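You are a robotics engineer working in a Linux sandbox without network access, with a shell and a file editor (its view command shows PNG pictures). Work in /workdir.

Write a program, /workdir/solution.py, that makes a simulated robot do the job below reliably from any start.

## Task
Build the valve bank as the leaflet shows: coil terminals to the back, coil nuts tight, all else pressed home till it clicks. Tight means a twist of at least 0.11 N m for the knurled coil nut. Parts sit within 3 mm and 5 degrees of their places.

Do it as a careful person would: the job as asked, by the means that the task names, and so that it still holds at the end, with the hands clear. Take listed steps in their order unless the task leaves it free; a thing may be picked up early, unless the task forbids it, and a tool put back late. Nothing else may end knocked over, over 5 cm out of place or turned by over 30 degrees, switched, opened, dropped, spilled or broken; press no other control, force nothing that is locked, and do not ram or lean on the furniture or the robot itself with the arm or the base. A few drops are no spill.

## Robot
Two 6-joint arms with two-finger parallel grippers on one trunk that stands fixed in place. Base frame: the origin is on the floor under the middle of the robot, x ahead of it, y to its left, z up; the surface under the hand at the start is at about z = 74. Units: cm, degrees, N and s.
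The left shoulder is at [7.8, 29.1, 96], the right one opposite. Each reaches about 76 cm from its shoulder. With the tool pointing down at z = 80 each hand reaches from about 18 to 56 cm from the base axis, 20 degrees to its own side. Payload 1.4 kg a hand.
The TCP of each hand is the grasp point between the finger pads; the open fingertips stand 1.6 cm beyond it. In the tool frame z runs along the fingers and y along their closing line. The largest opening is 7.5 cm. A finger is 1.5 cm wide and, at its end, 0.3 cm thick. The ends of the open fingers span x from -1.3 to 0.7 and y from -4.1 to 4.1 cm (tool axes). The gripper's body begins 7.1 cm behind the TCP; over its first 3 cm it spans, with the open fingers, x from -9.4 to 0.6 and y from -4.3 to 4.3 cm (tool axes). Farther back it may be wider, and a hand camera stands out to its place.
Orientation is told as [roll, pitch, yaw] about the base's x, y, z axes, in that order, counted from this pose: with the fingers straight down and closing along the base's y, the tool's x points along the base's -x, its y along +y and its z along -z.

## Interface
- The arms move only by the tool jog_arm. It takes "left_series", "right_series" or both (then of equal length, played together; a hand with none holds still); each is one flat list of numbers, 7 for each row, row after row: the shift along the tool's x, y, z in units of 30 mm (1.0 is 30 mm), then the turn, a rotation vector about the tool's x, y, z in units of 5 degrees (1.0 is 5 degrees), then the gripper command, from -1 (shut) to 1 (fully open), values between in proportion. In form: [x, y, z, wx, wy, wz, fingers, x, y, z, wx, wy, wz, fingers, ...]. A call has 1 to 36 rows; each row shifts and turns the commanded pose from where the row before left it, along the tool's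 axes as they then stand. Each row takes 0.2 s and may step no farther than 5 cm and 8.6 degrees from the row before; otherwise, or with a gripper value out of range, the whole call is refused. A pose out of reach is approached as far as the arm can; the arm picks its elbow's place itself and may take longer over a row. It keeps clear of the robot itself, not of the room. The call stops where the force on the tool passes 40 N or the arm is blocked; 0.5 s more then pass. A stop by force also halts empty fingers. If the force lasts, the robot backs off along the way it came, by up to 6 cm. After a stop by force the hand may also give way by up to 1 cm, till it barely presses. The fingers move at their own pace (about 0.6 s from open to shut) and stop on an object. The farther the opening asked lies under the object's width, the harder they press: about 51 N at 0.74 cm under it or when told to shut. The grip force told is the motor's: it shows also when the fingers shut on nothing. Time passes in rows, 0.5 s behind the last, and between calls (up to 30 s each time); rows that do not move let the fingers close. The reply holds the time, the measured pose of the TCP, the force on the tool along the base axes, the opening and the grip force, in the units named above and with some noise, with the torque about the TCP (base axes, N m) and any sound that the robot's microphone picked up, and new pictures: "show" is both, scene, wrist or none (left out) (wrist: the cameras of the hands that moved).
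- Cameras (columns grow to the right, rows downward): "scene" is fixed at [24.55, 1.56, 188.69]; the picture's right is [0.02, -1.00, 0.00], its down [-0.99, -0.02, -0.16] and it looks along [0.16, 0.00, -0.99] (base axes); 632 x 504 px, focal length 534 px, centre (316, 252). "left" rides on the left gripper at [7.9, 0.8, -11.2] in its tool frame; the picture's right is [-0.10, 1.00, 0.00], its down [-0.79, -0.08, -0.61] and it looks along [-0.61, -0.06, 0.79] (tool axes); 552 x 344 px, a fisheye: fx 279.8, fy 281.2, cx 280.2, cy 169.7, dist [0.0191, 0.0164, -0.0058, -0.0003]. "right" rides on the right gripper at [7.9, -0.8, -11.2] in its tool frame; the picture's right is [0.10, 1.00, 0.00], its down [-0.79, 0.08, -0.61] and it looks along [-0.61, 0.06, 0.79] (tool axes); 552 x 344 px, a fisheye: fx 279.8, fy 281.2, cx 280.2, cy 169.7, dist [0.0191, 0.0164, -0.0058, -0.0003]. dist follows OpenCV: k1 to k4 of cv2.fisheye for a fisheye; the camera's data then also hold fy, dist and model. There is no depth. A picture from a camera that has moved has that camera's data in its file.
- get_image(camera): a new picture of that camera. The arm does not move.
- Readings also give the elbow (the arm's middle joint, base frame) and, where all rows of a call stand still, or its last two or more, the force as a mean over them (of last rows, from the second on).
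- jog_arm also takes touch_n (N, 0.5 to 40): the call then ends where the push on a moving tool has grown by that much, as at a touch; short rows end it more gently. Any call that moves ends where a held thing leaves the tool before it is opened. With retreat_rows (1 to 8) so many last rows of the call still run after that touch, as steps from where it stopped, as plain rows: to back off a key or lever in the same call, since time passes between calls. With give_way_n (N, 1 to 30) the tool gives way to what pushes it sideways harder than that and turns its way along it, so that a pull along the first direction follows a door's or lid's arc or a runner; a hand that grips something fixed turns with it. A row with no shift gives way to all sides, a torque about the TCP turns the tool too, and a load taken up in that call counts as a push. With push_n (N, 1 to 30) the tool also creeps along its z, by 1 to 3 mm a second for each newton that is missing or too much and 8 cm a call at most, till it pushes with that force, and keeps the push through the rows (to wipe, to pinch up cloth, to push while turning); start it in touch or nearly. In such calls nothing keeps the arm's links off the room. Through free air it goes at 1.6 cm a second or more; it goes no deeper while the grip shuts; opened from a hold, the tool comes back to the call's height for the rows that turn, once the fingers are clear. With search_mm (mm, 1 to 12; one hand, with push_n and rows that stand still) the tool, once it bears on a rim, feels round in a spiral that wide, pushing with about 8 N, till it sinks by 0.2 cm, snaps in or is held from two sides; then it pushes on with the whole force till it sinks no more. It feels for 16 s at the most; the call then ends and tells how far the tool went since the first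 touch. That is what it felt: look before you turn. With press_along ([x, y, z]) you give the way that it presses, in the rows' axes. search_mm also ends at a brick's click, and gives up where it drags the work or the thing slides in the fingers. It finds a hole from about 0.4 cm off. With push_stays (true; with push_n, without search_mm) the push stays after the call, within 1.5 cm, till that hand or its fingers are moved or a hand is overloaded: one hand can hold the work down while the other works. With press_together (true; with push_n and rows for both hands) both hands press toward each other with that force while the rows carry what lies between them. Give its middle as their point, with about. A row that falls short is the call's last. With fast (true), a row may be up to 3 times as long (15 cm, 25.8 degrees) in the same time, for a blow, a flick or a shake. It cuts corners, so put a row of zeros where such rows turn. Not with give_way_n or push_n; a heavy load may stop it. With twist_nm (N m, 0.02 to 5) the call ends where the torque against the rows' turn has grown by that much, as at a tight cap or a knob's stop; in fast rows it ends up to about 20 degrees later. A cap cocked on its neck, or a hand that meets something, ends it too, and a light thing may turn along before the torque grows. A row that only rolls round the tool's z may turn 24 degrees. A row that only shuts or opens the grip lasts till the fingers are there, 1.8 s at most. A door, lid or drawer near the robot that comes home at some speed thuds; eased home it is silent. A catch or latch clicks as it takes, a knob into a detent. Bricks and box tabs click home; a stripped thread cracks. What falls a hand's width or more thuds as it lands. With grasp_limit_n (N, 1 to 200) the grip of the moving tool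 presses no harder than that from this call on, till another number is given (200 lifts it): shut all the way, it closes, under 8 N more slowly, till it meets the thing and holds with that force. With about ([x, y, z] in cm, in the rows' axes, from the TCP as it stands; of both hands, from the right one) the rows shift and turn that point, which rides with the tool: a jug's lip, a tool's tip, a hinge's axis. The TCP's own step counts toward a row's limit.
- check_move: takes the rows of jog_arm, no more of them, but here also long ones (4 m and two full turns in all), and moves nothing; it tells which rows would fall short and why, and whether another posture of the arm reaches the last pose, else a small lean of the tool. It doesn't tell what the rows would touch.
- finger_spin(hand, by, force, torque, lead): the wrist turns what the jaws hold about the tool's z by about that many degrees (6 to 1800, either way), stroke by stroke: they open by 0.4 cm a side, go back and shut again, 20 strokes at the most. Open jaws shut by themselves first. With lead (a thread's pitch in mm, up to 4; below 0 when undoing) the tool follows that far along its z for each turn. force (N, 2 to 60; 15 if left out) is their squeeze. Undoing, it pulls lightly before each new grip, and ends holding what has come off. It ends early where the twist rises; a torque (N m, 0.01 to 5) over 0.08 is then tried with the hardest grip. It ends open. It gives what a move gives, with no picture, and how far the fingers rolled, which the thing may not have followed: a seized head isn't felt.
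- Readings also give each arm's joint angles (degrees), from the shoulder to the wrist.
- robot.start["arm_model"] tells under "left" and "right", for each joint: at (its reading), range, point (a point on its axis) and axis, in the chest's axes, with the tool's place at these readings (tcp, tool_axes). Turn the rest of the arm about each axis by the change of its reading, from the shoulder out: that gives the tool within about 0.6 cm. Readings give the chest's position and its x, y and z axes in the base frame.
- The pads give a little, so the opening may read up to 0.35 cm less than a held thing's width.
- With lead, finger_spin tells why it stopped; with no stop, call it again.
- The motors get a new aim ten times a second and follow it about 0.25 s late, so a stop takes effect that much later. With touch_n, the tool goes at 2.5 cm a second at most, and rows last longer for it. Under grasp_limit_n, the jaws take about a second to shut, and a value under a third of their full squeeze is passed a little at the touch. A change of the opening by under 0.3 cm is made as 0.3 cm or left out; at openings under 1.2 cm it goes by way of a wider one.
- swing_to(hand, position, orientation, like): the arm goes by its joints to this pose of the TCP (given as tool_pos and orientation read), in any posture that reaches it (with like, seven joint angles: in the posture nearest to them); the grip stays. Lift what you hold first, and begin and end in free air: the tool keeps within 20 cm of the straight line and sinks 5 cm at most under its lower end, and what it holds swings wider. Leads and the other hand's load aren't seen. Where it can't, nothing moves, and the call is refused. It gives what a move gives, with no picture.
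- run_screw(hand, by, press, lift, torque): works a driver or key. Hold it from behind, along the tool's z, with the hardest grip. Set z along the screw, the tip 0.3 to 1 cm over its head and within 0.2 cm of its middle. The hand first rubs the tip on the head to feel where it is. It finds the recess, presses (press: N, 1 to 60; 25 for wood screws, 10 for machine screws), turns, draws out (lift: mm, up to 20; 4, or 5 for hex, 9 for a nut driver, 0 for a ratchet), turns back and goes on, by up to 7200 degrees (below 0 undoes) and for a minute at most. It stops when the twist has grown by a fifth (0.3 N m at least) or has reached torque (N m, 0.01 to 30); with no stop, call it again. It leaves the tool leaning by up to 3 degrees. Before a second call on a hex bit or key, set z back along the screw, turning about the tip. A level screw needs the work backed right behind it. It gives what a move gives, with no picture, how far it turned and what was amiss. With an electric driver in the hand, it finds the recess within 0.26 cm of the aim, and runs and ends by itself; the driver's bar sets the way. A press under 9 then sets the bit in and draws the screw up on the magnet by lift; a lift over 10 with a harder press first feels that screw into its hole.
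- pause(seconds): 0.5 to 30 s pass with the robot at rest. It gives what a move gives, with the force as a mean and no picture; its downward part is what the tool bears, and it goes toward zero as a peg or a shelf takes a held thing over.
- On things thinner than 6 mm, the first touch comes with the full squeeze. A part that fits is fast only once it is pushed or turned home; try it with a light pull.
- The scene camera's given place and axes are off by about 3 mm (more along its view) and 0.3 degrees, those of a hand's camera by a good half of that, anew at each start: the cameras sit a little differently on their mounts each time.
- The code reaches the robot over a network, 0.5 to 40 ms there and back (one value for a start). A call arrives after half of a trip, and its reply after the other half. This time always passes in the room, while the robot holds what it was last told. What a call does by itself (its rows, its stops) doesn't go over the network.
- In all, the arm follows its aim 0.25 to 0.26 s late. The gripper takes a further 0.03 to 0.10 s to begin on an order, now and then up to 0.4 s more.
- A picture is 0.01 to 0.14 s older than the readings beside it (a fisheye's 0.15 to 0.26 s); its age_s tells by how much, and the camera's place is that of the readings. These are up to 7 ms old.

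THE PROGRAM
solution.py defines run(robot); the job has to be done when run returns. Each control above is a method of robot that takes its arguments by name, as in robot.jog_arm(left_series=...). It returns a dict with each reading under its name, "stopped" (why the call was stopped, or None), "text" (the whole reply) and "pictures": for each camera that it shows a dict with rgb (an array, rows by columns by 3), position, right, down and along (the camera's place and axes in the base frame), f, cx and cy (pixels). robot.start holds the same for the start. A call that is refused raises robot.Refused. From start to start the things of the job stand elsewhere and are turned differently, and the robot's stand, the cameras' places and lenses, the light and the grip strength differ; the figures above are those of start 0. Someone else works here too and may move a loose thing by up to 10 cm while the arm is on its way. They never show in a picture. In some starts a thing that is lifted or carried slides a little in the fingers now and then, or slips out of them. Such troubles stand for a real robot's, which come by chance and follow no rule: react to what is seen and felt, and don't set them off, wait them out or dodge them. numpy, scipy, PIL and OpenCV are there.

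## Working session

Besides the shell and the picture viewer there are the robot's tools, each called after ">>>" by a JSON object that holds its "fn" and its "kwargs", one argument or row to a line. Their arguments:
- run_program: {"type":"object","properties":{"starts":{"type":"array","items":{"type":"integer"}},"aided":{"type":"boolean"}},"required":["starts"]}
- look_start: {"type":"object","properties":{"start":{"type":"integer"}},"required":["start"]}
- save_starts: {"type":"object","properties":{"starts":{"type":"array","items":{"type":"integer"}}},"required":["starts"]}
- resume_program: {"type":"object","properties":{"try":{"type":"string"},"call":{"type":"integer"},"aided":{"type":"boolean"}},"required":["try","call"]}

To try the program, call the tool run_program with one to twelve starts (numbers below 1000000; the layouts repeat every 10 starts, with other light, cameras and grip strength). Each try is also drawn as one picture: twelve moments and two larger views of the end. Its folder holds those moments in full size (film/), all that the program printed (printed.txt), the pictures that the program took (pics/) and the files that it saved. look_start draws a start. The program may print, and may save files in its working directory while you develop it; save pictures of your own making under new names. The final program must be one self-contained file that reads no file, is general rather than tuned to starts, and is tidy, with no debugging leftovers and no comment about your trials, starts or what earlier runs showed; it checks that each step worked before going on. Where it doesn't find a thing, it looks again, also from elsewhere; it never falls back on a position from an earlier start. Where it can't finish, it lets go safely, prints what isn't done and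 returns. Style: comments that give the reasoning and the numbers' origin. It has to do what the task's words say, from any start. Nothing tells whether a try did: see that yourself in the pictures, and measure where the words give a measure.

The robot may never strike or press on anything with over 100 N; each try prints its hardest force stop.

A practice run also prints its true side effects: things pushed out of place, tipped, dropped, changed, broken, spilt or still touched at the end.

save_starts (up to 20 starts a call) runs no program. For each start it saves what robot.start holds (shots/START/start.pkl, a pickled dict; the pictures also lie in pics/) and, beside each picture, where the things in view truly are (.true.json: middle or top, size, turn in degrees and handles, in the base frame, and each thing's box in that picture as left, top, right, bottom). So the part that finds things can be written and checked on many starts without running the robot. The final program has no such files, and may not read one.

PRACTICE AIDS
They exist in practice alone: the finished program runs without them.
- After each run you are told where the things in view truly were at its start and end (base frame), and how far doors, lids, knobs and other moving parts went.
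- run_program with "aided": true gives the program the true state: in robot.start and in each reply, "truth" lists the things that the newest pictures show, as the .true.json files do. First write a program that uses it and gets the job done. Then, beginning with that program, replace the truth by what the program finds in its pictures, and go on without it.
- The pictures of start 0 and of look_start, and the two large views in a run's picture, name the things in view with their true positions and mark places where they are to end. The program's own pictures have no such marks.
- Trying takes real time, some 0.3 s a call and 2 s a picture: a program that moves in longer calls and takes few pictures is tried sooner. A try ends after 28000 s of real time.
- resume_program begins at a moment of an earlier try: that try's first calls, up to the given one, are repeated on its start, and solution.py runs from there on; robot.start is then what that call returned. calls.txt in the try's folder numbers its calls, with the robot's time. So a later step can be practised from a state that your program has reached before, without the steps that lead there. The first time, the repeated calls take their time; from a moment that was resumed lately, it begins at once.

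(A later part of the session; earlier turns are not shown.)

```bash
cd /workdir; sed -n 1,330p src/h_hand.py
```

```text
# ---------------------------------------------------------------- the hands
LOOSE = spread(0.3, 0.3, 0.02, 0.2, 0.2, 6)             # how far a part at rest may be from where it is thought
SEATED = spread(0.05, 0.05, 0.04, 1.0, 0.5, 0.7)
EXACT = spread(0.01, 0.01, 0.01, 0.03, 0.03, 0.03)
FINGERTIP = np.array([0.2, 0, 1.6])
PITCH = 0.125                                           # cm that a nut sinks in a turn, as the pictures show
# Ways in which a valve may lean, on one of the four edges of its foot (7.6 by 2.2 cm).
LEANS = [shift(edge) @ spin(unit(np.cross(EZ, edge)), angle) @ shift(-edge)
         for edge in (3.8 * EX, -3.8 * EX, 1.1 * EY, -1.1 * EY) for angle in (3, 6.5, 10)]


def resting(kind, place, level):
    """The pose at rest on this level that is nearest to a measured one."""
    down = -place[2, :3]
    if kind.round:
        place = place @ spin(EZ, np.degrees(np.arctan2(down[1], down[0])))
    return shift(*carry(place, kind.solid.middle)[:2], level) @ spin(EZ, kind.yaw_of(place)) @ kind.rests[kind.rest_of(place)]


def tip_poses(spot, roll=0):
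    """Tool poses, by lean and ROUND yaw, whose fingertips reach down to a spot."""
    tools = spin(EZ, ROUND) @ DOWN @ spin(EY, -np.arange(-20.0, 61 if roll else 51, 5))[:, None] @ spin(EZ, roll) @ shift(-FINGERTIP)
    tools[..., :3, 3] += spot - np.multiply.outer(lowest_tip(tools), EZ)
    return tools


def raked(tools, way, share=1.0):
    """Tool poses after a share of a drag. On the way they straighten up by some 12 degrees, which lifts the gripper's body."""
    tips, rise = carry(tools, FINGERTIP[None])[..., 0, :], np.cross(EZ, tools[..., :3, 2]) * min(2.5 * norm(way), 15)
    return pose(turn(share * rise), tips + share * way) @ shift(-tips) @ tools


class Hand(Arm):
    """An arm that knows the bench and what it holds."""

    def __init__(self, robot, side):
        super().__init__(robot, side)
        self.bench, self.thing, self.calibrated = None, None, False
        self.held, self.pinch, self.clarity = None, None, 0.0       # the part's pose and gripped point in the tool

    def own_shapes(self):
        """What of the hand and its load can hide things from its camera."""
        load = [(self.thing.kind.solid, self.tool @ self.held)] if self.thing else []
        return [(finger_shape(self.width), self.tool), (RAIL, self.tool)] + load

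    def check_load(self):
        if self.thing and self.width < 0.3:
            self.bench.loose.remove(self.thing)
            self.thing = None
            raise Snag("the part slipped out of the fingers")

    def prices(self, space, tools, width, gap_):
        """Space.price for any array of tool poses."""
        flat = tools.reshape(-1, 4, 4)
        return space.price(self, flat, np.full(len(flat), width), np.full(len(flat), gap_)).reshape(tools.shape[:-2])

    # -- going about

    def route(self, goal, opening, margin):
        """Joint postures up from here, and over and down to a goal posture, as low over the bench as is safe."""
        things = self.bench.things(self.thing) if self.bench else []
        # Whatever someone else may have moved is no higher than a standing valve.
        heights = np.maximum(widened(height_map(things), margin + 0.4) + margin, TABLE + TIP + 0.5)
        points = np.vstack([HAND_BODY, *finger_points(np.eye(4), np.array([self.width, opening or self.width]), 0.0)]
                           + ([carry(self.held, self.thing.kind.solid.points[::5]) + [0, 0, 1]] if self.thing else []))

        def above(q):
            tool = self.true_pose(q)
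            ups = shift(np.outer(np.arange(0, 0.99 - min(headroom(heights, carry(tool, points)), 0)), EZ)) @ tool
            column = self.joints_for(ups)[1:]
            return np.vstack([q, column[np.cumprod(self.room(column) > -2).astype(bool)]])

        up, down = above(self.q), above(goal)[::-1]
        over = np.linspace(up[-1], down[0], int(np.abs(down[0] - up[-1]).max() / 4) + 2)
        # Where the straight way in the joints is too low, the shoulder lifts the whole arm over it.
        lifts = np.arange(0, 70, 1.5)
        low = headroom(heights, carry(self.true_pose(over[:, None] - lifts[:, None] * np.eye(6)[1]), points)) < -0.3
        need = (low * (lifts + 1.5)).max(axis=1)
        over[:, 1] -= np.minimum(np.maximum.accumulate(need), np.maximum.accumulate(need[::-1])[::-1])
        return np.vstack([up[2::2], over[:1]]), np.vstack([over[1:], down[1::2], goal])

    def travel(self, goal, opening=None, margin=1.6):
        """Goes to a tool pose or posture. Friction alone can trip the force stop, so a stop is tried again."""
        goal = goal if goal.ndim == 1 else self.joints_for(goal)
        if self.room(goal) < -5:
            raise Snag("out of reach")
        for tries in range(3):
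            up, onward = self.route(goal, opening, margin + tries)
            self.follow(up, 2.0 / (1 + tries))
            if not self.halted:
                self.follow(onward, 3.5 / (1 + tries), grip=None if opening is None else opening / 3.75 - 1)
            self.check_load()
            if not self.halted:
                return
        raise Snag("the arm was stopped on its way")

    def hover(self, tool, height, opening, margin=1.6):
        """Goes so high above a tool pose, or as much higher as the opened fingers need to be clear of everything."""
        points = finger_points(shift(0, 0, height) @ tool, np.array([opening]), 0.0)[0]
        short = -headroom(widened(height_map(self.bench.things()), margin / 2) + margin / 3, points)
        self.travel(self.raised(tool, height + max(short, 0)), opening, margin)

    def rise(self, height):
        self.follow(self.line(self.raised(self.true_pose(self.q), height)), 1.5 if height > 0 else 0.8, rest=2 * (height < 0))

    def park(self):
        goal = PARK * [self.outward, 1, 1, 1, 1, 1]
        if np.abs(self.q - goal).max() > 6:
            self.travel(goal, margin=3.0)

    def view(self, centre, height, yaw, lean):
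        """A picture of a spot from above, turned by yaw from the way that the arm reaches out."""
        facing = np.degrees(np.arctan2(*(centre - self.base)[1::-1]))
        # For a far spot the hand first leans more, up to 35 degrees, and then stays back.
        steps = np.arange(40.0)
        tools = shift(centre + height * EZ) @ spin(EZ, facing + yaw) @ shift(-8, 0, 0) @ DOWN @ spin(EY, -np.minimum(lean + 4 * steps, 35))
        tools = shift(np.outer(np.maximum(steps - 6, 0), unit((self.base - centre) * [1, 1, 0]))) @ tools
        postures = self.joints_for(tools)
        self.hover(tools[np.argmax((self.room(postures) > 8) & (postures[:, 2] > 45))], 0.0, 7.5, 3.0)
        return self.look()

    def calibrate(self):
        """Looks at its own fingers and at the manifold from three sides, which fixes most of the arm's unknowns."""
        for height, yaw, lean in ((14, 0, 10), (12, 45, 25), (12, -45, 20)):
            picture = self.view(self.bench.manifold.pose[:3, 3] + [0, 8 * self.outward, 0], height, yaw, lean)
            self.observe(picture, self.own_shapes()[:1], self.own_shapes()[1:], self.tool[:3, 3], 9 * EXACT, carried=True)
            self.calibrated |= self.see_bank(picture)
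        if not self.calibrated:
            raise Snag("the hand camera does not find the manifold")

    # -- looking

    def others(self, *but):
        return shapes(self.bench.things(self.thing, *but)) + self.own_shapes()

    def see_bank(self, picture):
        manifold = self.bench.manifold
        # The fit turns about the piece of the manifold that is nearest to the hand.
        centre = carry(manifold.pose, [0, np.clip(carry(inverse(manifold.pose), self.tool[:3, 3])[1], -15, 15), DECK])
        return self.observe(picture, shapes([manifold]), self.others(manifold), centre, EXACT, least=0.45) is not None

    def see_seat(self, picture, step):
        """The motion from where a step's seat should be to where the picture shows it, or None."""
        seen, hosts = self.see_bank(picture), [host.thing for host in step.hosts]
        fit = hosts and self.observe(picture, shapes(hosts), self.others(*hosts), hosts[0].pose[:3, 3], SEATED)
        return fit.motion if fit else np.eye(4) if seen else None

    def see_fitted(self, picture, step):
        """How far a part lies off its seat (cm and degrees), or None if it is not there."""
        motion = self.see_seat(picture, step)
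        if motion is None:
            return None
        # An empty seat mimics up to 0.42 of a nut's or a stopper's outline, and 0.35 of another small part's.
        least = 0.55 if step.kind.bold else 0.46 if step.kind in (NUT_KIND, STOPPER) else 0.38
        best = least + 0.08 * (not step.thing) + 0.05 * step.empty, None
        starts = [shift(0, 0, high) @ step.seat for high in np.arange(0, min(step.depth, 1.3) + 0.1, 0.4)]
        for place in motion @ (starts + [step.seat @ lean for lean in LEANS if step.kind in VALVES]):
            fit = Fit(picture, [(step.kind.solid, place)], self.others(step.thing), place[:3, 3], spread(0.07, 0.07, 0.2, 2, 2, 3), 4, 2)
            if fit.share > best[0] and fit.count > 20:
                best = fit.share, gap(motion @ step.seat if step.hosts else step.seat, fit.motion @ place)
                log('      fitted',step.name,fit.share,fit.count,best[1]); self.fits.append(fit) #DEBUG
        return best[1]

    def see_tilt(self, picture, step, things):
        """Degrees by which a valve and the things on it lean; 90 if they do not show where they belong."""
        self.see_bank(picture)
        best = 0.55, 90.0
        for tilt in step.seat @ [np.eye(4), *LEANS] @ inverse(step.seat):
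            group = [(solid, tilt @ place) for solid, place in shapes(things)]
            fit = Fit(picture, group, self.others(*things), step.seat[:3, 3], spread(0.05, 0.05, 0.05, 2, 1, 0.7), 4, 3)
            best = max(best, (fit.share, norm(turn_of(fit.motion @ tilt)[:2])))
        say('    tilt',step.name,best[0],best[1],[x[1:] for x in truths(self.reply,things[0].middle,1.5) if 'bank valve' in x[0]]) #DEBUG
        return best[1]

    def see_twist(self, picture, coil, motion):
        """Degrees by which a coil stands turned on its tube; 0 if it does not show clearly."""
        place = motion @ coil.seat
        fit = Fit(picture, [(coil.kind.solid, place)], self.others(coil.thing), place[:3, 3], spread(0.08, 0.08, 0.05, 1, 1, 10), 4, 2)
        return gap(coil.seat, fit.motion @ place)[5] * (fit.share > 0.5)

    def see_loose(self, picture, thing, reach, strict=False):
        """Finds a part anew within reach of where it was; tells whether it is there."""
        kind, others = thing.kind, self.others(thing)
        # Seen from low down, colours may mislead; then the outline is sought where the part was.
        level, starts = underside(kind, thing.pose), [(thing.pose, np.zeros(3), 0.45 if reach else 0.33)]
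        finder = Finder(picture, others, self.bench.covers)
        place, sureness = finder.identify(thing, reach, level) if reach else (None, 0)
        if strict and (place is None or sureness < self.bench.proof_needed(thing, place)):
            return False
        if place is not None:
            if kind is STOPPER:
                thing.vague = finder.two_faced(kind, place) and (thing.vague or place[:3, 2] @ thing.pose[:3, 2] < 0.7)
            guess, least = (carry(place, kind.solid.middle) - thing.middle) * [1, 1, 0], 0.38 if sureness < 1 else 0.3
            log('      find',kind.name,guess,np.argmax(-kind.downs@place[2,:3])) #DEBUG
            # A part that lies about where it was thought serves as a landmark for the arm.
            starts.insert(0, (shift(-guess) @ place, guess, least) if norm(guess) < 1.2 else (place, guess * 1e-6, least))
        for place, guess, least in starts:
            fit = self.observe(picture, [(kind.look(place, finder.eye), place)], others, carry(place, kind.solid.middle), LOOSE, guess, least=least)
            if fit is not None:
                thing.pose = resting(kind, fit.motion @ place, level)
                return True
        return False

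    def sight(self, picture, thing, strict=False):
        """As see_loose within 2 cm, with the manifold as a landmark if it is near."""
        if norm(thing.middle - self.bench.manifold.middle) < 25:
            self.see_bank(picture)
        return self.see_loose(picture, thing, 2.0, strict)

    def end_on(self):
        """Whether the camera looks along the axis of a round part in the fingers, to within 25 degrees."""
        return self.thing.kind.round and abs(self.held[:3, 2] @ unit(self.pinch - self.mount[:3, 3])) > 0.9

    def see_held(self, picture, slack, slides=(0.0, 0.6, 1.2, 1.8, -0.5), may_swing=True):
        """Measures how the part lies in the fingers, also if it has slid or swung; slack is in the bench's axes."""
        self.check_load()
        kind, place, centre = self.thing.kind, self.tool @ self.held, carry(self.tool, self.pinch)
        others, closing = self.others()[:-1], self.tool[:3, 1]
        # Seen end on, a round part shows only its place; a fit would pass off any error in that as a swing.
        may_swing &= not self.end_on()
        # The pads leave it free only to slide along them and to turn about the closing line.
        pads = np.linalg.inv(spread(9, 0.04, 9, 0.5, 20 if may_swing else 0.8, 0.5 if self.width > 1 else 5, axes=self.tool))
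        if kind is STOPPER and self.end_on():
            # A slide of 6 mm changes its cap by half a pixel only, which the shading mimics.
            slides, pads = slides[:1], pads + np.linalg.inv(spread(9, 9, 0.05, 99, 99, 99, axes=place))
        down, best = unit(np.cross(closing, np.cross(closing, EZ))), (0.0, None, 0.0)
        # As a rule some 0.8 of a valve's or the plate's outline shows, but only 0.55 of a small or shiny part's.
        least = 0.5 if kind.bold else 0.3
        for swing, slide in itertools.product((0, 12, -12, 25, -25) if may_swing else (0,), slides):
            start = pose(turn(swing * closing), centre + slide * down) @ shift(-centre) @ place
            doubt = slack + (spread(0.15, 0.15, 0.3, 4, 4, 4) if swing or slide else 0)
            fit = Fit(picture, [(kind.look(start, picture.pose[:3, 3]), start)], others, centre, np.linalg.inv(np.linalg.inv(doubt) + pads), 8, 2)
            # A change has to match clearly better than no change.
            merit = fit.share * fit.count / (fit.count + 20) - 0.08 * bool(swing or slide) - 0.005 * abs(swing)
            if merit > best[0]:
                best = merit, fit.motion @ start, fit.share
                log('      held',swing,slide,round(fit.share,2),fit.count,gap(place,best[1])); self.fits.append(fit) #DEBUG
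            if best[2] > max(0.78 * self.clarity, least):
                break
        if best[2] > least:
            self.held, self.clarity = inverse(self.tool) @ best[1], max(best[2], 0.5)
        return best[2] > least

    def see_collar(self, picture):
        """Tells whether a held nut's collar, which has to face down, is on the side that was thought; notes it if not."""
        either, slack = [self.held, self.held @ OVER[NUT_KIND]], spread(0.15, 0.04, 0.2, 0.5, 3, 0.5, axes=self.tool)
        same, other = [Fit(picture, [(NUT_KIND.look(place, picture.pose[:3, 3]), place)], self.others()[:-1],
                           carry(self.tool, self.pinch), slack, 8, 2).share for place in self.tool @ either]
        # A collar that faces the camera may match a plain face as well, but a plain face matches a collar 0.2 worse.
        bias = np.clip(0.3 * self.held[:3, 2] @ unit(self.mount[:3, 3] - self.pinch), -0.11, 0.11)
        log('      collar',same,other,bias) #DEBUG
        self.held = either[int(other > max(same + 0.03 - bias, 0.4))]
        return self.held is either[0]

    # -- picking up and setting down

    def grasp(self, thing, tool, point, width, gap_):
        """From above the part: goes down round a point of it, looks once more, shuts, and measures the hold.

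        Tells whether it holds the part as planned.
        """
        level, offset = underside(thing.kind, thing.pose), inverse(thing.pose) @ tool
        pinch, before = carry(inverse(tool), point), thing.middle
        self.open(width + 2 * gap_)
        self.follow(self.line(self.raised(tool, 3.0)), 2.0)
        if not self.see_loose(self.look(), thing, 0):
            raise Snag("the part is not where it was")
        goal = shift(thing.middle - before) @ tool
        self.poise(self.raised(goal, 3.0), pinch, 0, 0.6, 0.3 * gap_ + 0.05, 3)
        self.rise(goal[2, 3] + 0.5 - self.tool[2, 3])
        # Where the fingertips come close to the bench, they go on till they touch it, which tells the height best.
        air = finger_points(goal, np.array([width]), gap_, False)[..., 2].min() - level
        touched = air < 0.3
        self.poise(goal, pinch, *((0.5, 0.45) if touched else (0, 0.2)), 0.14, 3)
        if touched:
            self.lower(self.tool[2, 3] - goal[2, 3] + air + 0.8, pinch)
            self.relax()
        low = finger_points(self.tool, np.array([self.width]), 0.0, False)[..., 2].min()
        log('      touch',touched,air,low-level) #DEBUG
        miss = gap(goal, self.tool)
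        if miss[2] > 0.6 or norm(miss[:2]) > 0.7:
            log('    landed',miss) #DEBUG
            raise Snag("a finger has landed on something")
        self.shut()
        log('    grasp',thing.kind.name,'width',self.width,width,self.reply[self.side+'_finger_force'],gap(self.tool,goal)) #DEBUG
        # The pads give 0.15 cm at most; the next size of any part is a fifth more or less.
        if not width - 0.3 < self.width < 1.15 * width:
            self.open(max(self.width, width) + 2 * gap_)
            raise Snag("the fingers missed the part")
        held = inverse(shift(0, 0, level - low if touched and low - level < 0.5 else 0) @ self.tool) @ thing.pose
        # Shutting squares the part to the pads and centres it between them.
        centre, closing = carry(held @ inverse(thing.pose), point + thing.middle - before), (held @ offset)[:3, 1]
        self.thing, self.pinch, self.clarity = thing, centre * [1, 0, 1], 0.5
        self.held = pose(turn(np.degrees(np.cross(closing, EY))), self.pinch) @ shift(-centre) @ held
        picture = self.look()
        # The known height tells the distance along a steep line of sight; a level one tells the height better itself.
        height = (0.04 if touched else 0.15) + 0.3 * (1 + unit(point - picture.pose[:3, 3])[2]) ** 2
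        self.see_held(picture, spread(0.3, 0.3, height, 1.5, 1.5, 5), (0.0, 0.35, -0.35), not thing.kind.round)
        if thing.kind is NUT_KIND and not self.see_collar(picture):
            thing.pose = resting(NUT_KIND, self.tool @ self.held, level)
            self.let_go(gap_)
        return self.thing is not None

    def let_go(self, gap_):
        self.relax()
        self.open(self.width + 0.1 + 2 * gap_)
        self.thing = None

    def set_down(self, place, tool, gap_):
        """Puts the part on a place, with the hand about at this tool pose."""
        thing = self.thing
        if thing.kind.round:
            roll = inverse(place) @ tool @ self.held
            place = place @ spin(EZ, np.degrees(np.arctan2(roll[1, 0] - roll[0, 1], roll[0, 0] + roll[1, 1])))
        self.travel(self.raised(place @ inverse(self.held), 2.5))
        self.see_held(self.look(), spread(0.08, 0.08, 0.3, 3, 3, 3))
        goal = place @ inverse(self.held)
        if headroom(height_map(self.bench.things(thing)), carry(goal, HAND_BODY)) < 0.1:
            raise Snag("the part has swung in the fingers")
        self.poise(goal, self.pinch, 0.8, 0.6, 0.4, 4)
        self.lower(self.tool[2, 3] - goal[2, 3] + 1.0, self.pinch)
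        self.check_load()
        thing.pose = resting(thing.kind, self.tool @ self.held, TABLE)
        self.let_go(gap_)

    def put_away(self):
        """Sets the part down at a free spot, however it lies in the fingers."""
        kind, others = self.thing.kind, self.bench.things(self.thing)
```

```bash
cd /workdir; cat src/c_see.py
```

```text
# ---------------------------------------------------------------- pictures
UNUSUAL = 0.7           # the weight of an uncommon way of lying, which thus has to match clearly better


class Picture:
    """A picture and its camera (pinhole or fisheye)."""

    def __init__(self, data, camera=None):
        self.rgb = data["rgb"]
        axes = Rotation.from_matrix(np.column_stack([data["right"], data["down"], data["along"]]))
        self.pose = pose(axes.as_matrix(), data["position"]) if camera is None else camera
        self.focal = np.array([data["f"], data.get("fy", data["f"])])
        self.centre = np.array([data["cx"], data["cy"]]) - 0.5
        self.bend = np.array(data["dist"]) if data.get("model") == "fisheye" else None
        self.blurred = {}

    def stretch(self, angle):
        return 1 + angle ** 2 * np.polyval(self.bend[::-1], angle ** 2)

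    def pixels(self, points):
        """Pixels of points in the camera's frame."""
        if self.bend is None:
            return points[..., :2] / points[..., 2:] * self.focal + self.centre
        angle = np.arctan2(norm(points[..., :2]), points[..., 2])[..., None]
        return unit(points[..., :2]) * angle * self.stretch(angle) * self.focal + self.centre

    def project(self, points):
        return self.pixels(carry(inverse(self.pose), points))

    def rays(self, pixels):
        """Directions of pixels in the camera's frame."""
        flat = (np.asarray(pixels, float) - self.centre) / self.focal
        if self.bend is None:
            return unit(np.concatenate([flat, np.ones_like(flat[..., :1])], axis=-1))
        angle = radius = norm(flat)[..., None]
        for _ in range(4):
            angle = radius / self.stretch(angle)
        return np.concatenate([unit(flat) * np.sin(angle), np.cos(angle)], axis=-1)

    def on_level(self, pixels, z):
        way = self.rays(pixels) @ self.pose[:3, :3].T
        return self.pose[:3, 3] + way * (z - self.pose[2, 3]) / way[..., 2:]

    def smooth(self, sigma):
        if sigma not in self.blurred:
            self.blurred[sigma] = cv2.GaussianBlur(self.rgb.astype(np.float32), (0, 0), sigma)
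        return self.blurred[sigma]


def sample(image, pixels):
    """Interpolated values of an image at an array of pixels."""
    flat = pixels.reshape(-1, 2).astype(np.float32)
    grid = np.resize(flat, (len(flat) // 512 + 1, 512, 2))
    out = cv2.remap(image, grid[..., 0], grid[..., 1], cv2.INTER_LINEAR, borderMode=cv2.BORDER_REPLICATE)
    return out.reshape((-1,) + image.shape[2:])[:len(flat)].reshape(pixels.shape[:-1] + image.shape[2:])



class Edges:
    """The visible edges of some things in a picture: points, pixels, normals and expected changes of colour."""

    def __init__(self, picture, things, others, spacing):
        eye, points, ways = picture.pose[:3, 3], [], []
        for solid, place in things:
            local = carry(inverse(place), eye)
            p, w = solid.outline(local, spacing * norm(solid.points - local).min() / picture.focal[0])
            points.append(carry(place, p))
            ways.append(w @ place[:3, :3].T)
        points, ways, scene = np.vstack(points), np.vstack(ways), things + others
        pixels = picture.project(points)
        keep = ((pixels > 4) & (pixels < np.array(picture.rgb.shape[1::-1]) - 5)).all(axis=1)
        keep[keep] = trace(scene, eye, unit(points[keep] - eye))[0] > norm(points[keep] - eye) - 0.06
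        points, pixels = points[keep], pixels[keep]
        normals = unit((picture.project(points + 0.01 * ways[keep]) - pixels)[:, ::-1] * [-1, 1])
        (far_a, a, face_a), (far_b, b, face_b), (_, before, _), (_, beyond, _) = [
            trace(scene, eye, picture.rays(pixels + k * normals) @ picture.pose[:3, :3].T) for k in (-1.3, 1.3, -4, 4)]
        change = COLOUR[b] - COLOUR[a]
        # Steel mirrors its surroundings and may look lighter or darker than what lies beside it.
        sure = (norm(change) > 0.45) & (((a != PAINT["steel"]) & (b != PAINT["steel"])) | (norm(change) > 1.7))
        crease = (face_a != face_b) | (np.abs(np.minimum(far_a, 999) - np.minimum(far_b, 999)) > 0.5)
        # An edge right beside something nearer, or a faint one beside a bold one, would be taken for that.
        keep = np.abs(np.minimum(far_a, far_b) - norm(points - eye)) < 0.7
        keep &= sure | (((a != b) | crease) & (before == a) & (beyond == b))
        self.points, self.pixels, self.normals = points[keep], pixels[keep], normals[keep]
        self.sure, self.change = sure[keep], unit(change[keep])

    def response(self, steps):
        """How well colour steps (edges by places by RGB) match what each edge should show."""
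        return np.where(self.sure[:, None], np.einsum("esc,ec->es", steps, self.change), 0.7 * norm(steps))

    def measure(self, picture, reach):
        """Pixels along each normal to the best matching edge within reach, and its strength from 0 to 1."""
        along = np.arange(-reach - 1, reach + 1.01, 0.5)
        lines = self.pixels[:, None] + along[:, None] * self.normals[:, None]
        aside = (self.normals[:, ::-1] * [-1, 1])[:, None]
        values = sum(sample(picture.smooth(0.6), lines + k * aside) for k in (-1, 0, 1)) / 3
        r = self.response((values[:, 4:] - values[:, :-4]) / (values.mean(axis=1, keepdims=True) + 25))
        peaks = (r[:, 1:-1] >= r[:, :-2]) & (r[:, 1:-1] > r[:, 2:])
        merit = peaks * np.sqrt(np.maximum(r[:, 1:-1], 0)) * np.exp(-0.75 * (along[3:-3] / reach) ** 2)
        best, edge = merit.argmax(axis=1) + 1, np.arange(len(r))
        before, top, after = r[edge, best - 1], r[edge, best], r[edge, best + 1]
        offsets = along[best + 2] + 0.25 * (before - after) / np.minimum(before - 2 * top + after, -1e-6)
        strength = np.clip((top - 0.04) / 0.25, 0, 1) * (merit.max(axis=1) > 0)
        return np.where(strength > 0, offsets, 0), strength

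    def vote(self, picture, reach):
        """As measure, but for the shift and turn of the whole outline that matches best."""
        logs = np.log(picture.smooth(1.5) + 25)
        slopes = [cv2.Sobel(logs, -1, 1, 0) / 8, cv2.Sobel(logs, -1, 0, 1) / 8]
        grid = np.arange(-reach, reach + 0.1, 2.0)
        shifts = np.stack(np.meshgrid(grid, grid), axis=-1).reshape(-1, 2)
        swirl = (self.pixels - self.pixels.mean(axis=0))[:, ::-1] * [-1, 1]
        best, turns = (-np.inf, None), int(0.07 * norm(swirl).mean() * min(1, reach / 30) / 3)
        for k in range(-turns, turns + 1):
            moves = shifts + (swirl * 3 * k / norm(swirl).mean())[:, None]
            steps = sum(sample(slopes[a], self.pixels[:, None] + moves) * self.normals[:, a, None, None] for a in (0, 1))
            votes = np.clip(self.response(steps), -0.1, 0.12) * np.where(self.sure, 1, 0.5)[:, None]
            score = votes.mean(axis=0) * (1 - 0.15 * (norm(shifts) / reach) ** 2)
            if score.max() > best[0]:
                best = score.max(), moves[:, score.argmax()]
        return (best[1] * self.normals).sum(axis=1), np.ones(len(self.pixels))


def spread(*sigmas, axes=np.eye(3)):
    """Covariance of a pose that is known to so many cm and degrees along the given axes."""
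    frame = np.kron(np.eye(2), axes[:3, :3])
    return frame @ np.diag(np.square(sigmas)) @ frame.T


class Fit:
    """Moves a rigid group of things about a centre until its edges match a picture.

    doubt is the covariance of that motion; reach is how many pixels off the first guess may be.
    Gives the motion, the weight of what was seen, and the share of the edges that matched.
    """

    def __init__(self, picture, things, others, centre, doubt, reach=10, spacing=4, guess=(0, 0, 0)):
        def motion(s):
            return moved(shift(centre), s) @ shift(-centre)

        step, prior, fine = np.r_[guess, 0.0, 0, 0], np.linalg.inv(doubt), [4, 2.5, 2]
        self.motion, self.weight, self.share, self.count = motion(step), np.zeros((6, 6)), 0.0, 0
        for stage, width in enumerate(([reach, 7] if reach > 20 else [reach] if reach > 4 else []) + fine):
            voting = stage == 0 and reach > 4
            edges = Edges(picture, [(s, self.motion @ p) for s, p in things], others, spacing * (1 + voting * reach / 30))
            if len(edges.points) < 10:
                return
            offsets, strength = (edges.vote if voting else edges.measure)(picture, width)
            points, goal = carry(inverse(self.motion), edges.points), edges.pixels + offsets[:, None] * edges.normals
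            for k in range(5):
                misses = np.array([((picture.project(carry(motion(step + d), points)) - goal) * edges.normals).sum(axis=1)
                                   for d in np.vstack([np.zeros(6), 1e-3 * np.eye(6)])])
                miss, slope = misses[0], (misses[1:] - misses[0]).T / 1e-3
                # Neighbouring points err alike, so each counts as if it were good to 1.5 px only.
                trust = strength / 2.25 / (1 + (miss / (99 if voting else max(0.6, width / 2 * 0.7 ** k))) ** 2) ** 2
                self.weight = slope.T @ (slope * trust[:, None])
                damping = np.diag([4, 4, 4, 1, 1, 1.0]) * voting
                step = step - np.linalg.solve(self.weight + prior + damping, slope.T @ (trust * miss) + prior @ step)
            self.motion = motion(step)
        self.step, self.share, self.count = step, np.mean(strength * (np.abs(miss) < 1)), len(miss)
        self.edges, self.matched = edges, strength * (np.abs(miss) < 1) #DEBUG


def lattice(centre, half, pitch):
    """Level grid of points, rows along x, reaching at least half cm each way."""
    steps = np.arange(-int(half / pitch), int(half / pitch) + 1) * pitch
    return np.stack(np.meshgrid(steps, steps, [0.0], indexing="ij"), axis=-1)[:, :, 0] + centre


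def tone(logs):
    """Brightness, and two colour differences that shade hardly changes."""
    return logs.mean(axis=-1), np.stack([logs[..., 0] - logs[..., 1], logs[..., 2] - logs[..., 1]], axis=-1)


class Finder:
    """Finds things that rest on the bench by the colours that a picture shows against the known ones."""

    def __init__(self, picture, known, bench):
        self.picture, self.known, self.bench, self.eye = picture, known, bench, picture.pose[:3, 3]
        # The bare bench serves as the grey card for this picture's exposure and colour cast.
        spots = picture.on_level(lattice([picture.centre[0], picture.centre[1], 0], 310, 10)[..., :2], TABLE).reshape(-1, 3)
        spots = spots[self.in_view(spots) & bench(spots)]
        spots = spots[np.isinf(trace(known, self.eye, unit(spots - self.eye))[0])]
        seen = sample(picture.smooth(1.0), picture.project(spots)) if len(spots) > 20 else [PAINTS["bench"][:3]]
        self.gain = np.float32(PAINTS["bench"][:3] / np.median(seen, axis=0))

    def in_view(self, points):
        pixels = self.picture.project(points)
        return ((pixels > 1) & (pixels < np.array(self.picture.rgb.shape[1::-1]) - 2)).all(axis=-1)

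    def evidence(self, points, top, kind):
        """Log odds, for each paint, that a point shows it on a kind of thing rather than what is known to lie there."""
        seen = sample(self.picture.smooth(0.5), self.picture.project(points))
        light, hue = tone(np.log(seen * self.gain + 25))
        hue *= np.clip((235 - seen.min(axis=-1, keepdims=True)) / 20, 0, 1)          # burnt-out pixels have no hue
        likely = []
        for (*_, gloss), mean_light, mean_hue in zip(PAINTS.values(), *tone(COLOUR)):
            # Shade and sheen wash a colour out, but hardly shift it sideways.
            way, grain = unit(mean_hue + 1e-4), 0.01 + 2.5 / np.exp(mean_light)
            along, across = np.hypot(grain, 0.26 * norm(mean_hue)), np.hypot(grain, 0.08 * norm(mean_hue))
            off = hue - mean_hue * np.clip(1 - 1.4 * (light - mean_light), 0.5, 1.05)[..., None]
            far = ((light - mean_light) / gloss) ** 2 + (off @ way / along) ** 2 + (off @ (way[::-1] * [1, -1]) / across) ** 2
            likely.append((1 + far / 6) ** -4.5 / (gloss * along * across) + 2.0)
        likely, rays = np.array(likely, np.float32), unit(points - self.eye)
        far, paint, _ = [a.reshape(light.shape) for a in trace(self.known, self.eye, rays.reshape(-1, 3))]
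        # What is known may be a little off its place, or in shade.
        near = ndimage.maximum_filter(paint == np.arange(len(PAINTS))[:, None, None], (1, 3, 3))
        likely[0] = behind = np.maximum((likely * near).max(axis=0), 0.1 * likely.max(axis=0) * np.isfinite(far))
        odds = np.clip(np.log(likely / (0.9 * behind + 0.1 * likely[1:].mean(axis=0))), -3, 4)
        # A nut hardly differs from the bench but for its hole, which is darker than all of the ring round it.
        pitch = norm(points[0, 1] - points[0, 0])
        ring = np.abs(norm(lattice(0, 0.7 + pitch, pitch)) - 0.68) < pitch / 2
        dip = np.clip(ndimage.minimum_filter(light, footprint=ring) - light - 0.05, 0, 0.5)
        odds[PAINT["hole"]] += 30 * dip * ~near[[PAINT["hole"], PAINT["black"], PAINT["grey"]]].any(axis=0)
        if kind is NUT_KIND:
            # On its edge it mirrors the bench's own colour, but is patchy where the bench is smooth.
            even = cv2.medianBlur(np.uint8(np.clip(100 * light - 320, 0, 255)), 2 * int(2 / pitch) + 1) / 100 + 3.2
            patchy = ndimage.gaussian_filter(np.abs(light - even) * (odds[PAINT["steel"]] > -2), 0.15 / pitch)
            bare = ~ndimage.maximum_filter(np.isfinite(far), 2 * int(0.6 / pitch) + 1)
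            odds[PAINT["steel"]] += 25 * np.clip(patchy - 0.025, 0, 0.1) * bare
        hidden = np.isfinite(far) & (self.eye[2] + np.minimum(far, 999) * rays[..., 2] > top) | near[PAINT["paper"]]
        foot = self.eye + rays * ((TABLE - self.eye[2]) / rays[..., 2:])
        return odds * (self.in_view(points) & ~hidden & self.bench(foot))

    def search(self, kind, around, reach, rests=None, yaws=None, level=TABLE):
        """The best pose within reach of a spot, with its score (log odds times cm²) and that score per cm²."""
        solid, best = kind.solid, (-np.inf, 0.0, None)
        pitch = min(solid.radius ** 0.7 / 7.5, 0.5)
        for k in range(len(kind.rests)) if rests is None else rests:
            rest = kind.rests[k]
            height = carry(rest, solid.points)[:, 2].max()
            centre = np.array([around[0], around[1], level + height / 2])
            tries = np.arange(0, 360, 7.5 if solid.radius > 2.5 else 15) if yaws is None else yaws
            poses = shift(around[0], around[1], level) @ spin(EZ, np.array(tries[:1] if kind.round and abs(rest[2, 2]) > 0.99 else tries, float)) @ rest
            tips = carry(poses, solid.points[::7]) - self.eye
            half = min(np.abs(self.eye + tips * (centre[2] - self.eye[2]) / tips[..., 2:] - centre).max() + 3 * pitch, 3 * solid.radius)
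            rays = unit(lattice(centre, half, pitch) - self.eye)
            size = len(rays)
            far, paints, _ = map(np.array, zip(*[kind.look(p, self.eye).cast(carry(inverse(p), self.eye), rays.reshape(-1, 3) @ p[:3, :3])
                                                 for p in poses]))
            inside, paints = np.isfinite(far).reshape(-1, size, size), paints.reshape(-1, size, size)
            paints = np.where(inside, paints, np.where(ndimage.maximum_filter(inside, (1, 5, 5)), 0, -1))
            used = np.unique(paints[paints >= 0])
            odds = self.evidence(lattice(centre, half + reach, pitch), level + 0.8 * height, kind)[used]
            shape, count = (fft.next_fast_len(odds.shape[1]),) * 2, odds.shape[1] - size + 1
            masks = (paints[:, None] == used[:, None, None]).astype(np.float32)
            # Small features (a hole, a label, a tube) tell the most, so they count more than their area.
            masks *= np.where(used > 0, np.clip(inside.sum() / masks.sum(axis=(0, 2, 3)) / 3, 1, 2.5), 1)[:, None, None]
            scores = fft.irfft2((fft.rfft2(odds.astype(np.float32), shape) * fft.rfft2(masks, shape).conj()).sum(axis=1), shape)
            scores = scores[:, :count, :count] * pitch ** 2 * (1 if k < kind.usual else UNUSUAL)
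            yaw, i, j = np.unravel_index(scores.argmax(), scores.shape)
            if scores.max() > best[0]:
                offset = (np.array([i, j]) - (count - 1) / 2) * pitch
                best = scores.max(), scores.max() / max(inside[yaw].sum() * pitch ** 2, 1), shift(*offset, 0) @ poses[yaw]
        return best

    def two_faced(self, kind, place):
        """Whether a lying part looks the same either way round from here.

        A nut always does; a stopper does if seen along its axis, when its stem hides behind the cap or mirrors it.
        """
        end_on = abs(place[:3, 2] @ unit(self.eye - place[:3, 3])) > 0.65
        return abs(place[2, 2]) < 0.1 and (kind is NUT_KIND or kind is STOPPER and end_on)

    def identify(self, thing, reach, level):
        """The pose of a part near where it was (or None), and how sure that is.

        Colours tell where it is, but the outline which way up it lies. Sureness is the colours' match times
        the share of the outline that shows: mostly over 1 for a part, but down to 0.2 for a nut on its edge.
        """
        kind, rest = thing.kind, thing.kind.rest_of(thing.pose)
        found = {k: self.search(kind, thing.middle, reach, [k], level=level) for k in range(len(kind.rests))}
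        if kind is COIL_KIND:
            # Its outline is much the same upside down; the colours then match 1.3 times as well, else 1.03 at most.
            del found[0 if found[3][0] > 1.12 * UNUSUAL * found[0][0] else 3]
        # Glare may mimic a white feature at a part's other end, so the turn that it had before competes as well.
        again = [self.search(kind, thing.middle, reach, [rest], [kind.yaw_of(thing.pose)], level)] if rest in found and not kind.round else []
        found = list(found.values()) + again
        best, top = (-1.0, None, 0.0), max(score for score, _, _ in found)
        for score, match, place in sorted(found, key=lambda f: -f[0]):
            if match > 0.2 and score > 0.5 * top:
                if self.two_faced(kind, place) and place[:3, 2] @ thing.pose[:3, 2] < 0:
                    place = place @ OVER[kind]
                slack = spread(0.3, 0.3, 0.4, 1, 1, 8)
                fit = Fit(self.picture, [(kind.look(place, self.eye), place)], self.known, carry(place, kind.solid.middle), slack, 7, 2.5)
                merit = fit.share * fit.count / (fit.count + 20) + 0.4 * score / top + 0.07 * (kind.rest_of(place) == rest)
                log('      rest',kind.rest_of(place),score,match,fit.share,fit.count) #DEBUG
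                best = (merit, place, match * fit.share) if merit > best[0] else best
        return best[1:]

    def seeds(self, kind, paint, centre, reach):
        """The spots of about a kind's size that are richest in a paint, best first."""
        points = lattice([centre[0], centre[1], TABLE + (3.6 if kind is GAUGE else 1.2)], reach, 0.3)      # its dial stands high
        odds = np.maximum(self.evidence(points, TABLE + 9, kind)[PAINT[paint]], 0)
        # Taking off the wider surroundings keeps patches of glare from ranking high.
        rich = np.subtract(*[ndimage.gaussian_filter(odds, kind.solid.radius * k) for k in (1.2, 4)])
        peaks = np.argwhere((rich == ndimage.maximum_filter(rich, 5)) & (rich > 0.05))
        return [points[i, j] for i, j in sorted(peaks, key=lambda p: -rich[tuple(p)])]
```

```bash
cd /workdir; cat src/a_head.py src/b_shape.py
```

```text
"""Builds the valve bank of the leaflet with two soft arms and their hand cameras."""
import contextlib
import functools
import itertools

import cv2
import numpy as np
from scipy import fft, ndimage
from scipy.spatial.transform import Rotation

TABLE = 74.0                      # cm, the bench top (task sheet)
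EX, EY, EZ = np.eye(3)


# ---------------------------------------------------------------- poses
# A pose is a 4 x 4 matrix in cm; angles are in degrees. Most helpers take stacks of them.

def turn(vector):
    vector = np.asarray(vector, float)
    flat = Rotation.from_rotvec(np.radians(vector.reshape(-1, 3))).as_matrix()
    return flat.reshape(vector.shape[:-1] + (3, 3))


def turn_of(matrix):
    flat = Rotation.from_matrix(matrix[..., :3, :3].reshape(-1, 3, 3)).as_rotvec()
    return np.degrees(flat).reshape(matrix.shape[:-2] + (3,))


def pose(rotation=np.eye(3), place=(0, 0, 0)):
    rotation, place = np.asarray(rotation, float), np.asarray(place, float)
    out = np.zeros(np.broadcast_shapes(rotation.shape[:-2], place.shape[:-1]) + (4, 4))
    out[..., :3, :3], out[..., :3, 3], out[..., 3, 3] = rotation, place, 1
    return out


def shift(*xyz):
    return pose(place=xyz[0] if len(xyz) == 1 else xyz)


def spin(axis, angle):
    return pose(turn(np.multiply.outer(angle, axis)))


def inverse(m):
    back = np.swapaxes(m[..., :3, :3], -1, -2)
    return pose(back, -(back @ m[..., :3, 3:])[..., 0])


def carry(m, points):
    """Points of a pose's own frame, in the outer frame."""
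    points = np.asarray(points, float)
    return points @ np.swapaxes(m[..., :3, :3], -1, -2) + (m[..., None, :3, 3] if m.ndim > 2 else m[:3, 3])


def gap(a, b):
    """Shift and turn, in the outer axes, that lead from pose a to pose b."""
    return np.r_[b[:3, 3] - a[:3, 3], turn_of(b[:3, :3] @ a[:3, :3].T)]


def moved(m, step):
    """The pose after such a shift and turn."""
    return pose(turn(step[3:]) @ m[:3, :3], m[:3, 3] + step[:3])


def unit(v):
    return v / np.maximum(np.linalg.norm(v, axis=-1, keepdims=True), 1e-9)


def norm(v):
    return np.linalg.norm(v, axis=-1)


def batches(count, size):
    """Slices that cut a long computation into pieces, which keeps its memory small."""
    return [slice(first, first + size) for first in range(0, count, size)]


class Snag(Exception):
    """A step did not work out; the caller looks again and tries anew."""



# ---------------------------------------------------------------- shapes
# Typical RGB of each material beside the bench's, and how much its log brightness varies with light and gloss.
PAINTS = {"bench": (149, 165, 177, 0.2), "black": (52, 53, 54, 0.42), "hole": (28, 28, 28, 0.65),
          "grey": (92, 93, 94, 0.3), "white": (220, 219, 215, 0.25), "cream": (188, 185, 176, 0.33),
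          "steel": (150, 151, 152, 0.48), "brass": (132, 111, 58, 0.42), "blue": (60, 95, 162, 0.28),
          "green": (68, 148, 93, 0.28), "yellow": (228, 186, 66, 0.24), "orange": (220, 122, 76, 0.26),
          "red": (160, 55, 52, 0.28), "dull": (104, 116, 122, 0.2), "paper": (172, 171, 168, 0.15)}
PAINT = {name: k for k, name in enumerate(PAINTS)}
COLOUR = np.log(np.array([p[:3] for p in PAINTS.values()], np.float32) + 25)
SIDES = [(0, 1, 2), (4, 6, 5), (0, 4, 1), (2, 3, 6), (0, 2, 4), (1, 5, 3)]
RIMS = np.array([(a, a | bit) for a in range(8) for bit in (1, 2, 4) if not a & bit])


def wedge(paint, *levels):
    """A six-sided block between two rectangles, each given as (x range, y range, z)."""
    return paint, np.array([(x, y, z) for xs, ys, z in levels for y in sorted(ys) for x in sorted(xs)], float)


def box(paint, xs, ys, zs):
    return wedge(paint, (xs, ys, zs[0]), (xs, ys, zs[1]))


def peg(paint, radius, zs, x=0.0, y=0.0):
    return paint, np.array([x, y, radius, *zs], float)


def both(half):
    return -half, half


class Solid:
    """A rigid shape of blocks and upright cylinders."""

    def __init__(self, *pieces):
        blocks, pegs = [[p for p in pieces if p[1].ndim == n] for n in (2, 1)]
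        self.paints = np.array([PAINT[p[0]] for p in blocks + pegs])
        self.corners = np.array([p[1] for p in blocks]).reshape(-1, 8, 3)
        self.pegs = np.array([p[1] for p in pegs]).reshape(-1, 5)
        a, b, c = np.moveaxis(self.corners[:, SIDES], 2, 0)
        self.normals = unit(np.cross(c - a, b - a)).reshape(-1, 3)
        self.offsets = (self.normals * a.reshape(-1, 3)).sum(axis=1)
        self.points = np.vstack([self.outline(np.array([99.0, 0, 0]), 0.25)[0], self.corners.reshape(-1, 3)])
        self.middle = (self.points.min(axis=0) + self.points.max(axis=0)) / 2
        self.radius = norm(self.points - self.middle).max() + 0.05

    def cast(self, eyes, rays):
        """Distance to each ray's first hit (inf for none), the paint there and a number for the face."""
        if len(rays) > 2000:
            eyes = np.broadcast_to(eyes, rays.shape)
            return tuple(map(np.concatenate, zip(*[self.cast(eyes[some], rays[some]) for some in batches(len(rays), 2000)])))
        eyes, rays = np.atleast_2d(eyes), np.where(np.abs(rays) < 1e-7, 1e-7, rays)
        rate = (rays @ self.normals.T).reshape(len(rays), -1, 6) + 1e-12
        reach = (self.offsets - eyes @ self.normals.T).reshape(len(eyes), -1, 6) / rate
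        entry = np.where(rate < 0, reach, -np.inf)
        near, face, far = entry.max(axis=2), entry.argmax(axis=2), np.where(rate > 0, reach, np.inf).min(axis=2)
        off, flat = eyes[:, None, :2] - self.pegs[:, :2], (rays[:, :2] ** 2).sum(axis=1)[:, None]
        along = off[..., 0] * rays[:, :1] + off[..., 1] * rays[:, 1:2]
        square = along ** 2 - flat * ((off ** 2).sum(axis=2) - self.pegs[:, 2] ** 2)
        root = np.sqrt(np.maximum(square, 0))
        low, high = [(self.pegs[:, k] - eyes[:, 2:]) / rays[:, 2:] for k in (3, 4)]
        mantle, lid = np.where(square > 0, (-along - root) / flat, np.inf), np.minimum(low, high)
        near, face = np.hstack([near, np.maximum(mantle, lid)]), np.hstack([face, mantle > lid])
        far = np.hstack([far, np.minimum((root - along) / flat, np.maximum(low, high))])
        near[(near > far) | (near < 0)] = np.inf
        piece, ray = near.argmin(axis=1), np.arange(len(rays))
        return near[ray, piece], self.paints[piece], face[ray, piece]

    def outline(self, eye, step):
        """Points and directions along all edges, and along the cylinders' contours as seen from the eye."""
        ends, points, ways = [self.corners[:, RIMS].reshape(-1, 2, 3)], [], []
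        for x, y, radius, low, high in self.pegs:
            angle = np.linspace(0, 2 * np.pi, max(8, int(2 * np.pi * radius / step)), endpoint=False) + 0.1
            ring = np.column_stack([np.cos(angle), np.sin(angle), 0 * angle])
            for z in (low, high) if high - low > 0.05 else (high,):
                points.append(ring * radius + [x, y, z])
                ways.append(np.cross(EZ, ring))
            spread = np.arccos(radius / max(np.hypot(eye[0] - x, eye[1] - y), radius))
            angles = np.arctan2(eye[1] - y, eye[0] - x) + np.array([spread, -spread])
            ends.append([[(x + radius * np.cos(a), y + radius * np.sin(a), z) for z in (low, high)] for a in angles])
        ends = np.vstack(ends)
        span = ends[:, 1] - ends[:, 0]
        counts = np.where(norm(span) < 0.12, 0, np.maximum(norm(span) // step, 1)).astype(int)
        line = np.repeat(np.arange(len(ends)), counts)
        share = (np.arange(len(line)) - (np.cumsum(counts) - counts)[line] + 0.5) / counts[line]
        return np.vstack(points + [ends[line, 0] + span[line] * share[:, None]]), np.vstack(ways + [unit(span[line])])


def trace(things, eye, rays):
    """As Solid.cast, for a list of (solid, pose) and rays from one eye; the bench lies behind it all."""
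    best, paints, faces = np.full(len(rays), np.inf), np.zeros(len(rays), int), np.full(len(rays), -1)
    for solid, place in things:
        to = carry(place, solid.middle) - eye
        close = np.flatnonzero(to @ to - (rays @ to) ** 2 < solid.radius ** 2)
        if len(close):
            far, paint, face = solid.cast(carry(inverse(place), eye), rays[close] @ place[:3, :3])
            wins = far < best[close]
            best[close[wins]], paints[close[wins]], faces[close[wins]] = far[wins], paint[wins], face[wins]
    return best, paints, faces


# All sizes were measured by fitting these shapes to close-up pictures. Each frame is that of the finished
# bank: x to the back, y to the left, z up from the thing's underside.
DECK, PIN = 3.6, 0.8                                         # the manifold's top and its pins
END_PORTS = [(2.41, -14.78), (-2.35, -14.78), (2.04, 14.98), (-2.72, 14.98)]      # right and left, back and front
BODY, TUBE, TIP, FRONT_PORT = 2.8, 2.4, 6.0, -2.7            # a valve's top, its tube's place and tip, its port
COIL, NUT = 2.6, 1.2                                         # heights
COLOURS = ["blue", "green", "yellow", "orange", "black"]     # the stations from the left, as the leaflet shows
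STATIONS = [9.6, 4.8, 0.0, -4.8, -9.6]


def manifold_shape():
    pieces = [box("white", both(4.54), both(12.32), (0.6, DECK)), box("black", both(5.01), both(19.93), (0.1, 0.6))]
    for side in (1, -1):
        pieces.append(box("grey", both(4.73), (side * 12.32, side * 17.54), (0.6, DECK + 0.02)))
        pieces += [peg("steel", 0.5, (0.6, 0.75), x, side * 18.8) for x in both(3.8)]
    for port in END_PORTS:
        pieces += [peg("brass", 0.82, (DECK, DECK + 0.03), *port), peg("hole", 0.5, (DECK, DECK + 0.035), *port)]
    for paint, y in zip(COLOURS, STATIONS):
        pieces += [peg("black", 0.34, (DECK, DECK + 0.01), x - 0.05, y) for x in (-1, 0, 1)]
        pieces += [peg("steel", 0.4, (DECK, DECK + PIN), -2.34, y), peg("steel", 0.25, (DECK, DECK + 0.66), 2.05, y),
                   box(paint, (-4.55, -3.95), (y - 1.4, y + 1.4), (DECK - 2.21, DECK + 0.01))]
    return Solid(*pieces)


def valve_shape(paint):
    ports = [peg(ring, radius, (BODY, BODY + rise), x) for x in (FRONT_PORT, -0.8)
             for ring, radius, rise in (("white", 0.67, 0.01), ("hole", 0.39, 0.02))]
    return Solid(box("black", both(3.8), both(1.1), (0, 0.9)), box(paint, both(3.8), both(1.1), (0.9, BODY)),
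                 box(paint, (0.47, 1.0), both(1.08), (BODY, 3.1)), peg("steel", 0.39, (BODY, 5.3), TUBE),
                 peg("steel", 0.36, (5.3, TIP), TUBE), *ports)


def turned_shape(*steps):
    """A stack of cylinders, each given as paint, radius and the height of its top."""
    return Solid(*[peg(paint, radius, (low, high)) for (paint, radius, high), low in zip(steps, [0] + [s[2] for s in steps])])


def coil_shape(flanks):
    """A coil, with the paint that the flanks of its terminal block show in."""
    core = [box("white", (1.3, 2.07), both(0.75), (0.795, 2.545))] * (flanks != "white")
    return Solid(box("black", both(1.3), both(1.07), (0.03, 2.55)), peg("hole", 0.47, (2.55, 2.56)),
                 peg("hole", 0.47, (0.02, 0.03)), box(flanks, (1.3, 2.08), both(0.76), (0.8, 2.54)), *core,
                 *[box("brass", (2.08, 2.68), (y - 0.05, y + 0.05), (1.35, 1.87)) for y in both(0.4)])


def nut_shape(face, rim, bore):
    """A nut with its collar down, in the paints that its faces, its knurled rim and its bore show in."""
    core = [peg(face, 0.97, (0.26, NUT + 0.005))] * (face != rim)
    return Solid(peg(face, 0.69, (0, 0.27)), peg(rim, 1.0, (0.27, NUT)), peg(bore, 0.41, (-0.01, NUT + 0.01)), *core)


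def gauge_shape(dial):
    return turned_shape(("steel", 0.39, 1.25), ("brass", 0.65, 2.25), ("black", 1.95, 4.17), (dial, 1.78, 4.18))


def finger_shape(width):
    """The two wedge fingers at an opening, in the tool's frame."""
    # Place along z, the far edge's x, and the thickness; the camera's side is flat, at x = 0.63.
    levels = [(-6.3, -6.0, 2.4), (-5.11, -4.87, 2.3), (-1.1, -2.52, 0.67), (1.46, -0.63, 0.245)]
    return Solid(*[wedge("black", *[((x, 0.63), (side * width / 2, side * (width / 2 + thick)), z) for z, x, thick in pair])
                   for side in (1, -1) for pair in zip(levels, levels[1:])])


RAIL = Solid(box("black", (-9.4, 1.2), both(5.0), (-12.0, -6.3)))
LIMB = Solid(peg("black", 8.0, both(7.0)))              # a string of these covers an arm in the scene camera's picture


class Kind:
    """A kind of thing: its shape, its most telling paint, and its poses at rest with its middle over the origin.

    downs are the ways, in its own frame, that may point down; the first few (usual) are the common ones.
    """

    def __init__(self, name, paint, solid, downs=(-EZ,), usual=1, round_=False):
        self.name, self.paint, self.solid, self.usual, self.round = name, paint, solid, usual, round_
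        self.bold = solid.radius > 3.5          # big and plain, so that its outline and colour show clearly
        self.downs, self.rests = unit(np.array(downs, float)), []
        for down in self.downs:
            axis = np.cross(EZ, down) if abs(down[2]) < 0.999 else EX
            rest = spin(unit(axis), np.degrees(np.arccos(-down[2])))
            middle, low = carry(rest, solid.middle), carry(rest, solid.points)[:, 2].min()
            self.rests.append(shift(-middle[0], -middle[1], -low) @ rest)

    def rest_of(self, place):
        return int(np.argmax(-self.downs @ place[2, :3]))

    def yaw_of(self, place):
        """Degrees by which a pose is turned about the vertical from its pose at rest."""
        twist = place[:3, :3] @ self.rests[self.rest_of(place)][:3, :3].T
        return np.degrees(np.arctan2(twist[1, 0] - twist[0, 1], twist[0, 0] + twist[1, 1]))

    def look(self, place, eye):
        """The shape as it shows from an eye, with the light coming from above.

        The flanks of a coil's white block are in shade, and so is the dial of a gauge on its rim. On its edge a
        nut's faces mirror the bench and its rim the lamps; within 25 degrees of face on, its bore is lit too.
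        """
        upright = abs(place[2, 2]) > 0.5
        if self is NUT_KIND and not upright:
            return NUT_ON_EDGE[int(abs(place[:2, 2] @ unit((eye - place[:3, 3])[:2])) > 0.9)]
        if self is GAUGE and abs(place[2, 2]) < 0.3:
            return GAUGE_ON_RIM
        return COIL_UPRIGHT if self is COIL_KIND and upright else self.solid


PLATFORM = Kind("platform", "black", Solid(box("black", (-9.0, 16.3), both(44.0), (TABLE, 85.5))))     # the robot's own
MANIFOLD = Kind("manifold", "white", manifold_shape())
RACK = Kind("rack", "white", Solid(box("white", both(4.35), both(7.5), (0, 2.0)),
                                   *[peg("grey", 0.4, (2.0, 2.01), x, y) for x in both(2.68) for y in (-5.25, 0, 5.25)]))
LEAFLET = Kind("leaflet", "paper", Solid(wedge("paper", ((0, 0.4), both(20.8), 0), ((15.0, 15.4), both(20.8), 26.2)),
                                         box("paper", (0, 18.5), both(20.8), (0, 0.2))))
VALVES = [Kind(c + " valve", c, valve_shape(c), [-EZ, EY, -EY, EX, -EX, (-3.2, 0, 5.85)], 3) for c in COLOURS[:4]]
PLATE = Kind("plate", "black", Solid(box("black", both(3.8), both(1.1), (0, 1.78)),
                                     box("white", (-3.45, -2.62), both(0.81), (1.78, 1.79))), [-EZ, EY, -EY, EZ, EX, -EX])
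COIL_KIND = Kind("coil", "black", coil_shape("white"), [-EZ, EY, -EY, EZ, -EX])
COIL_UPRIGHT = coil_shape("grey")
NUT_KIND = Kind("nut", "hole", nut_shape("steel", "steel", "hole"), [-EZ, EX, EZ], round_=True)
NUT_ON_EDGE = [nut_shape("dull", "white", bore) for bore in ("hole", "steel")]
STOPPER = Kind("stopper", "red", turned_shape(("steel", 0.25, 1.02), ("red", 0.635, 2.8)), [EX, EZ], round_=True)
# These turn a nut or a stopper over on the spot, so that its collar or stem is on the other side.
OVER = {NUT_KIND: shift(0, 0, NUT) @ spin(EX, 180), STOPPER: shift(0, 0, 1.02 + 2.8) @ spin(EX, 180)}
SILENCER = Kind("silencer", "cream", turned_shape(("steel", 0.39, 1.4), ("blue", 0.88, 1.9), ("cream", 0.88, 4.96)),
                [EX, EZ], round_=True)
NIPPLE = Kind("nipple", "brass", turned_shape(("steel", 0.39, 1.4), ("brass", 0.87, 3.2), ("brass", 0.52, 3.85),
                                              ("brass", 0.36, 4.28), ("brass", 0.48, 5.02)), [EX], round_=True)
GAUGE = Kind("gauge", "white", gauge_shape("white"), [-EZ, (2.25, 0, -1.56), EX, EZ], 2, round_=True)
GAUGE_ON_RIM = gauge_shape("steel")
PLUGS = [STOPPER, SILENCER, NIPPLE, GAUGE]
# Big parts are sought first and nuts last, since a bit of a part that is not known yet may pass for a smaller one.
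PARTS = VALVES + [GAUGE, PLATE, COIL_KIND, SILENCER, NIPPLE, STOPPER, NUT_KIND]
```

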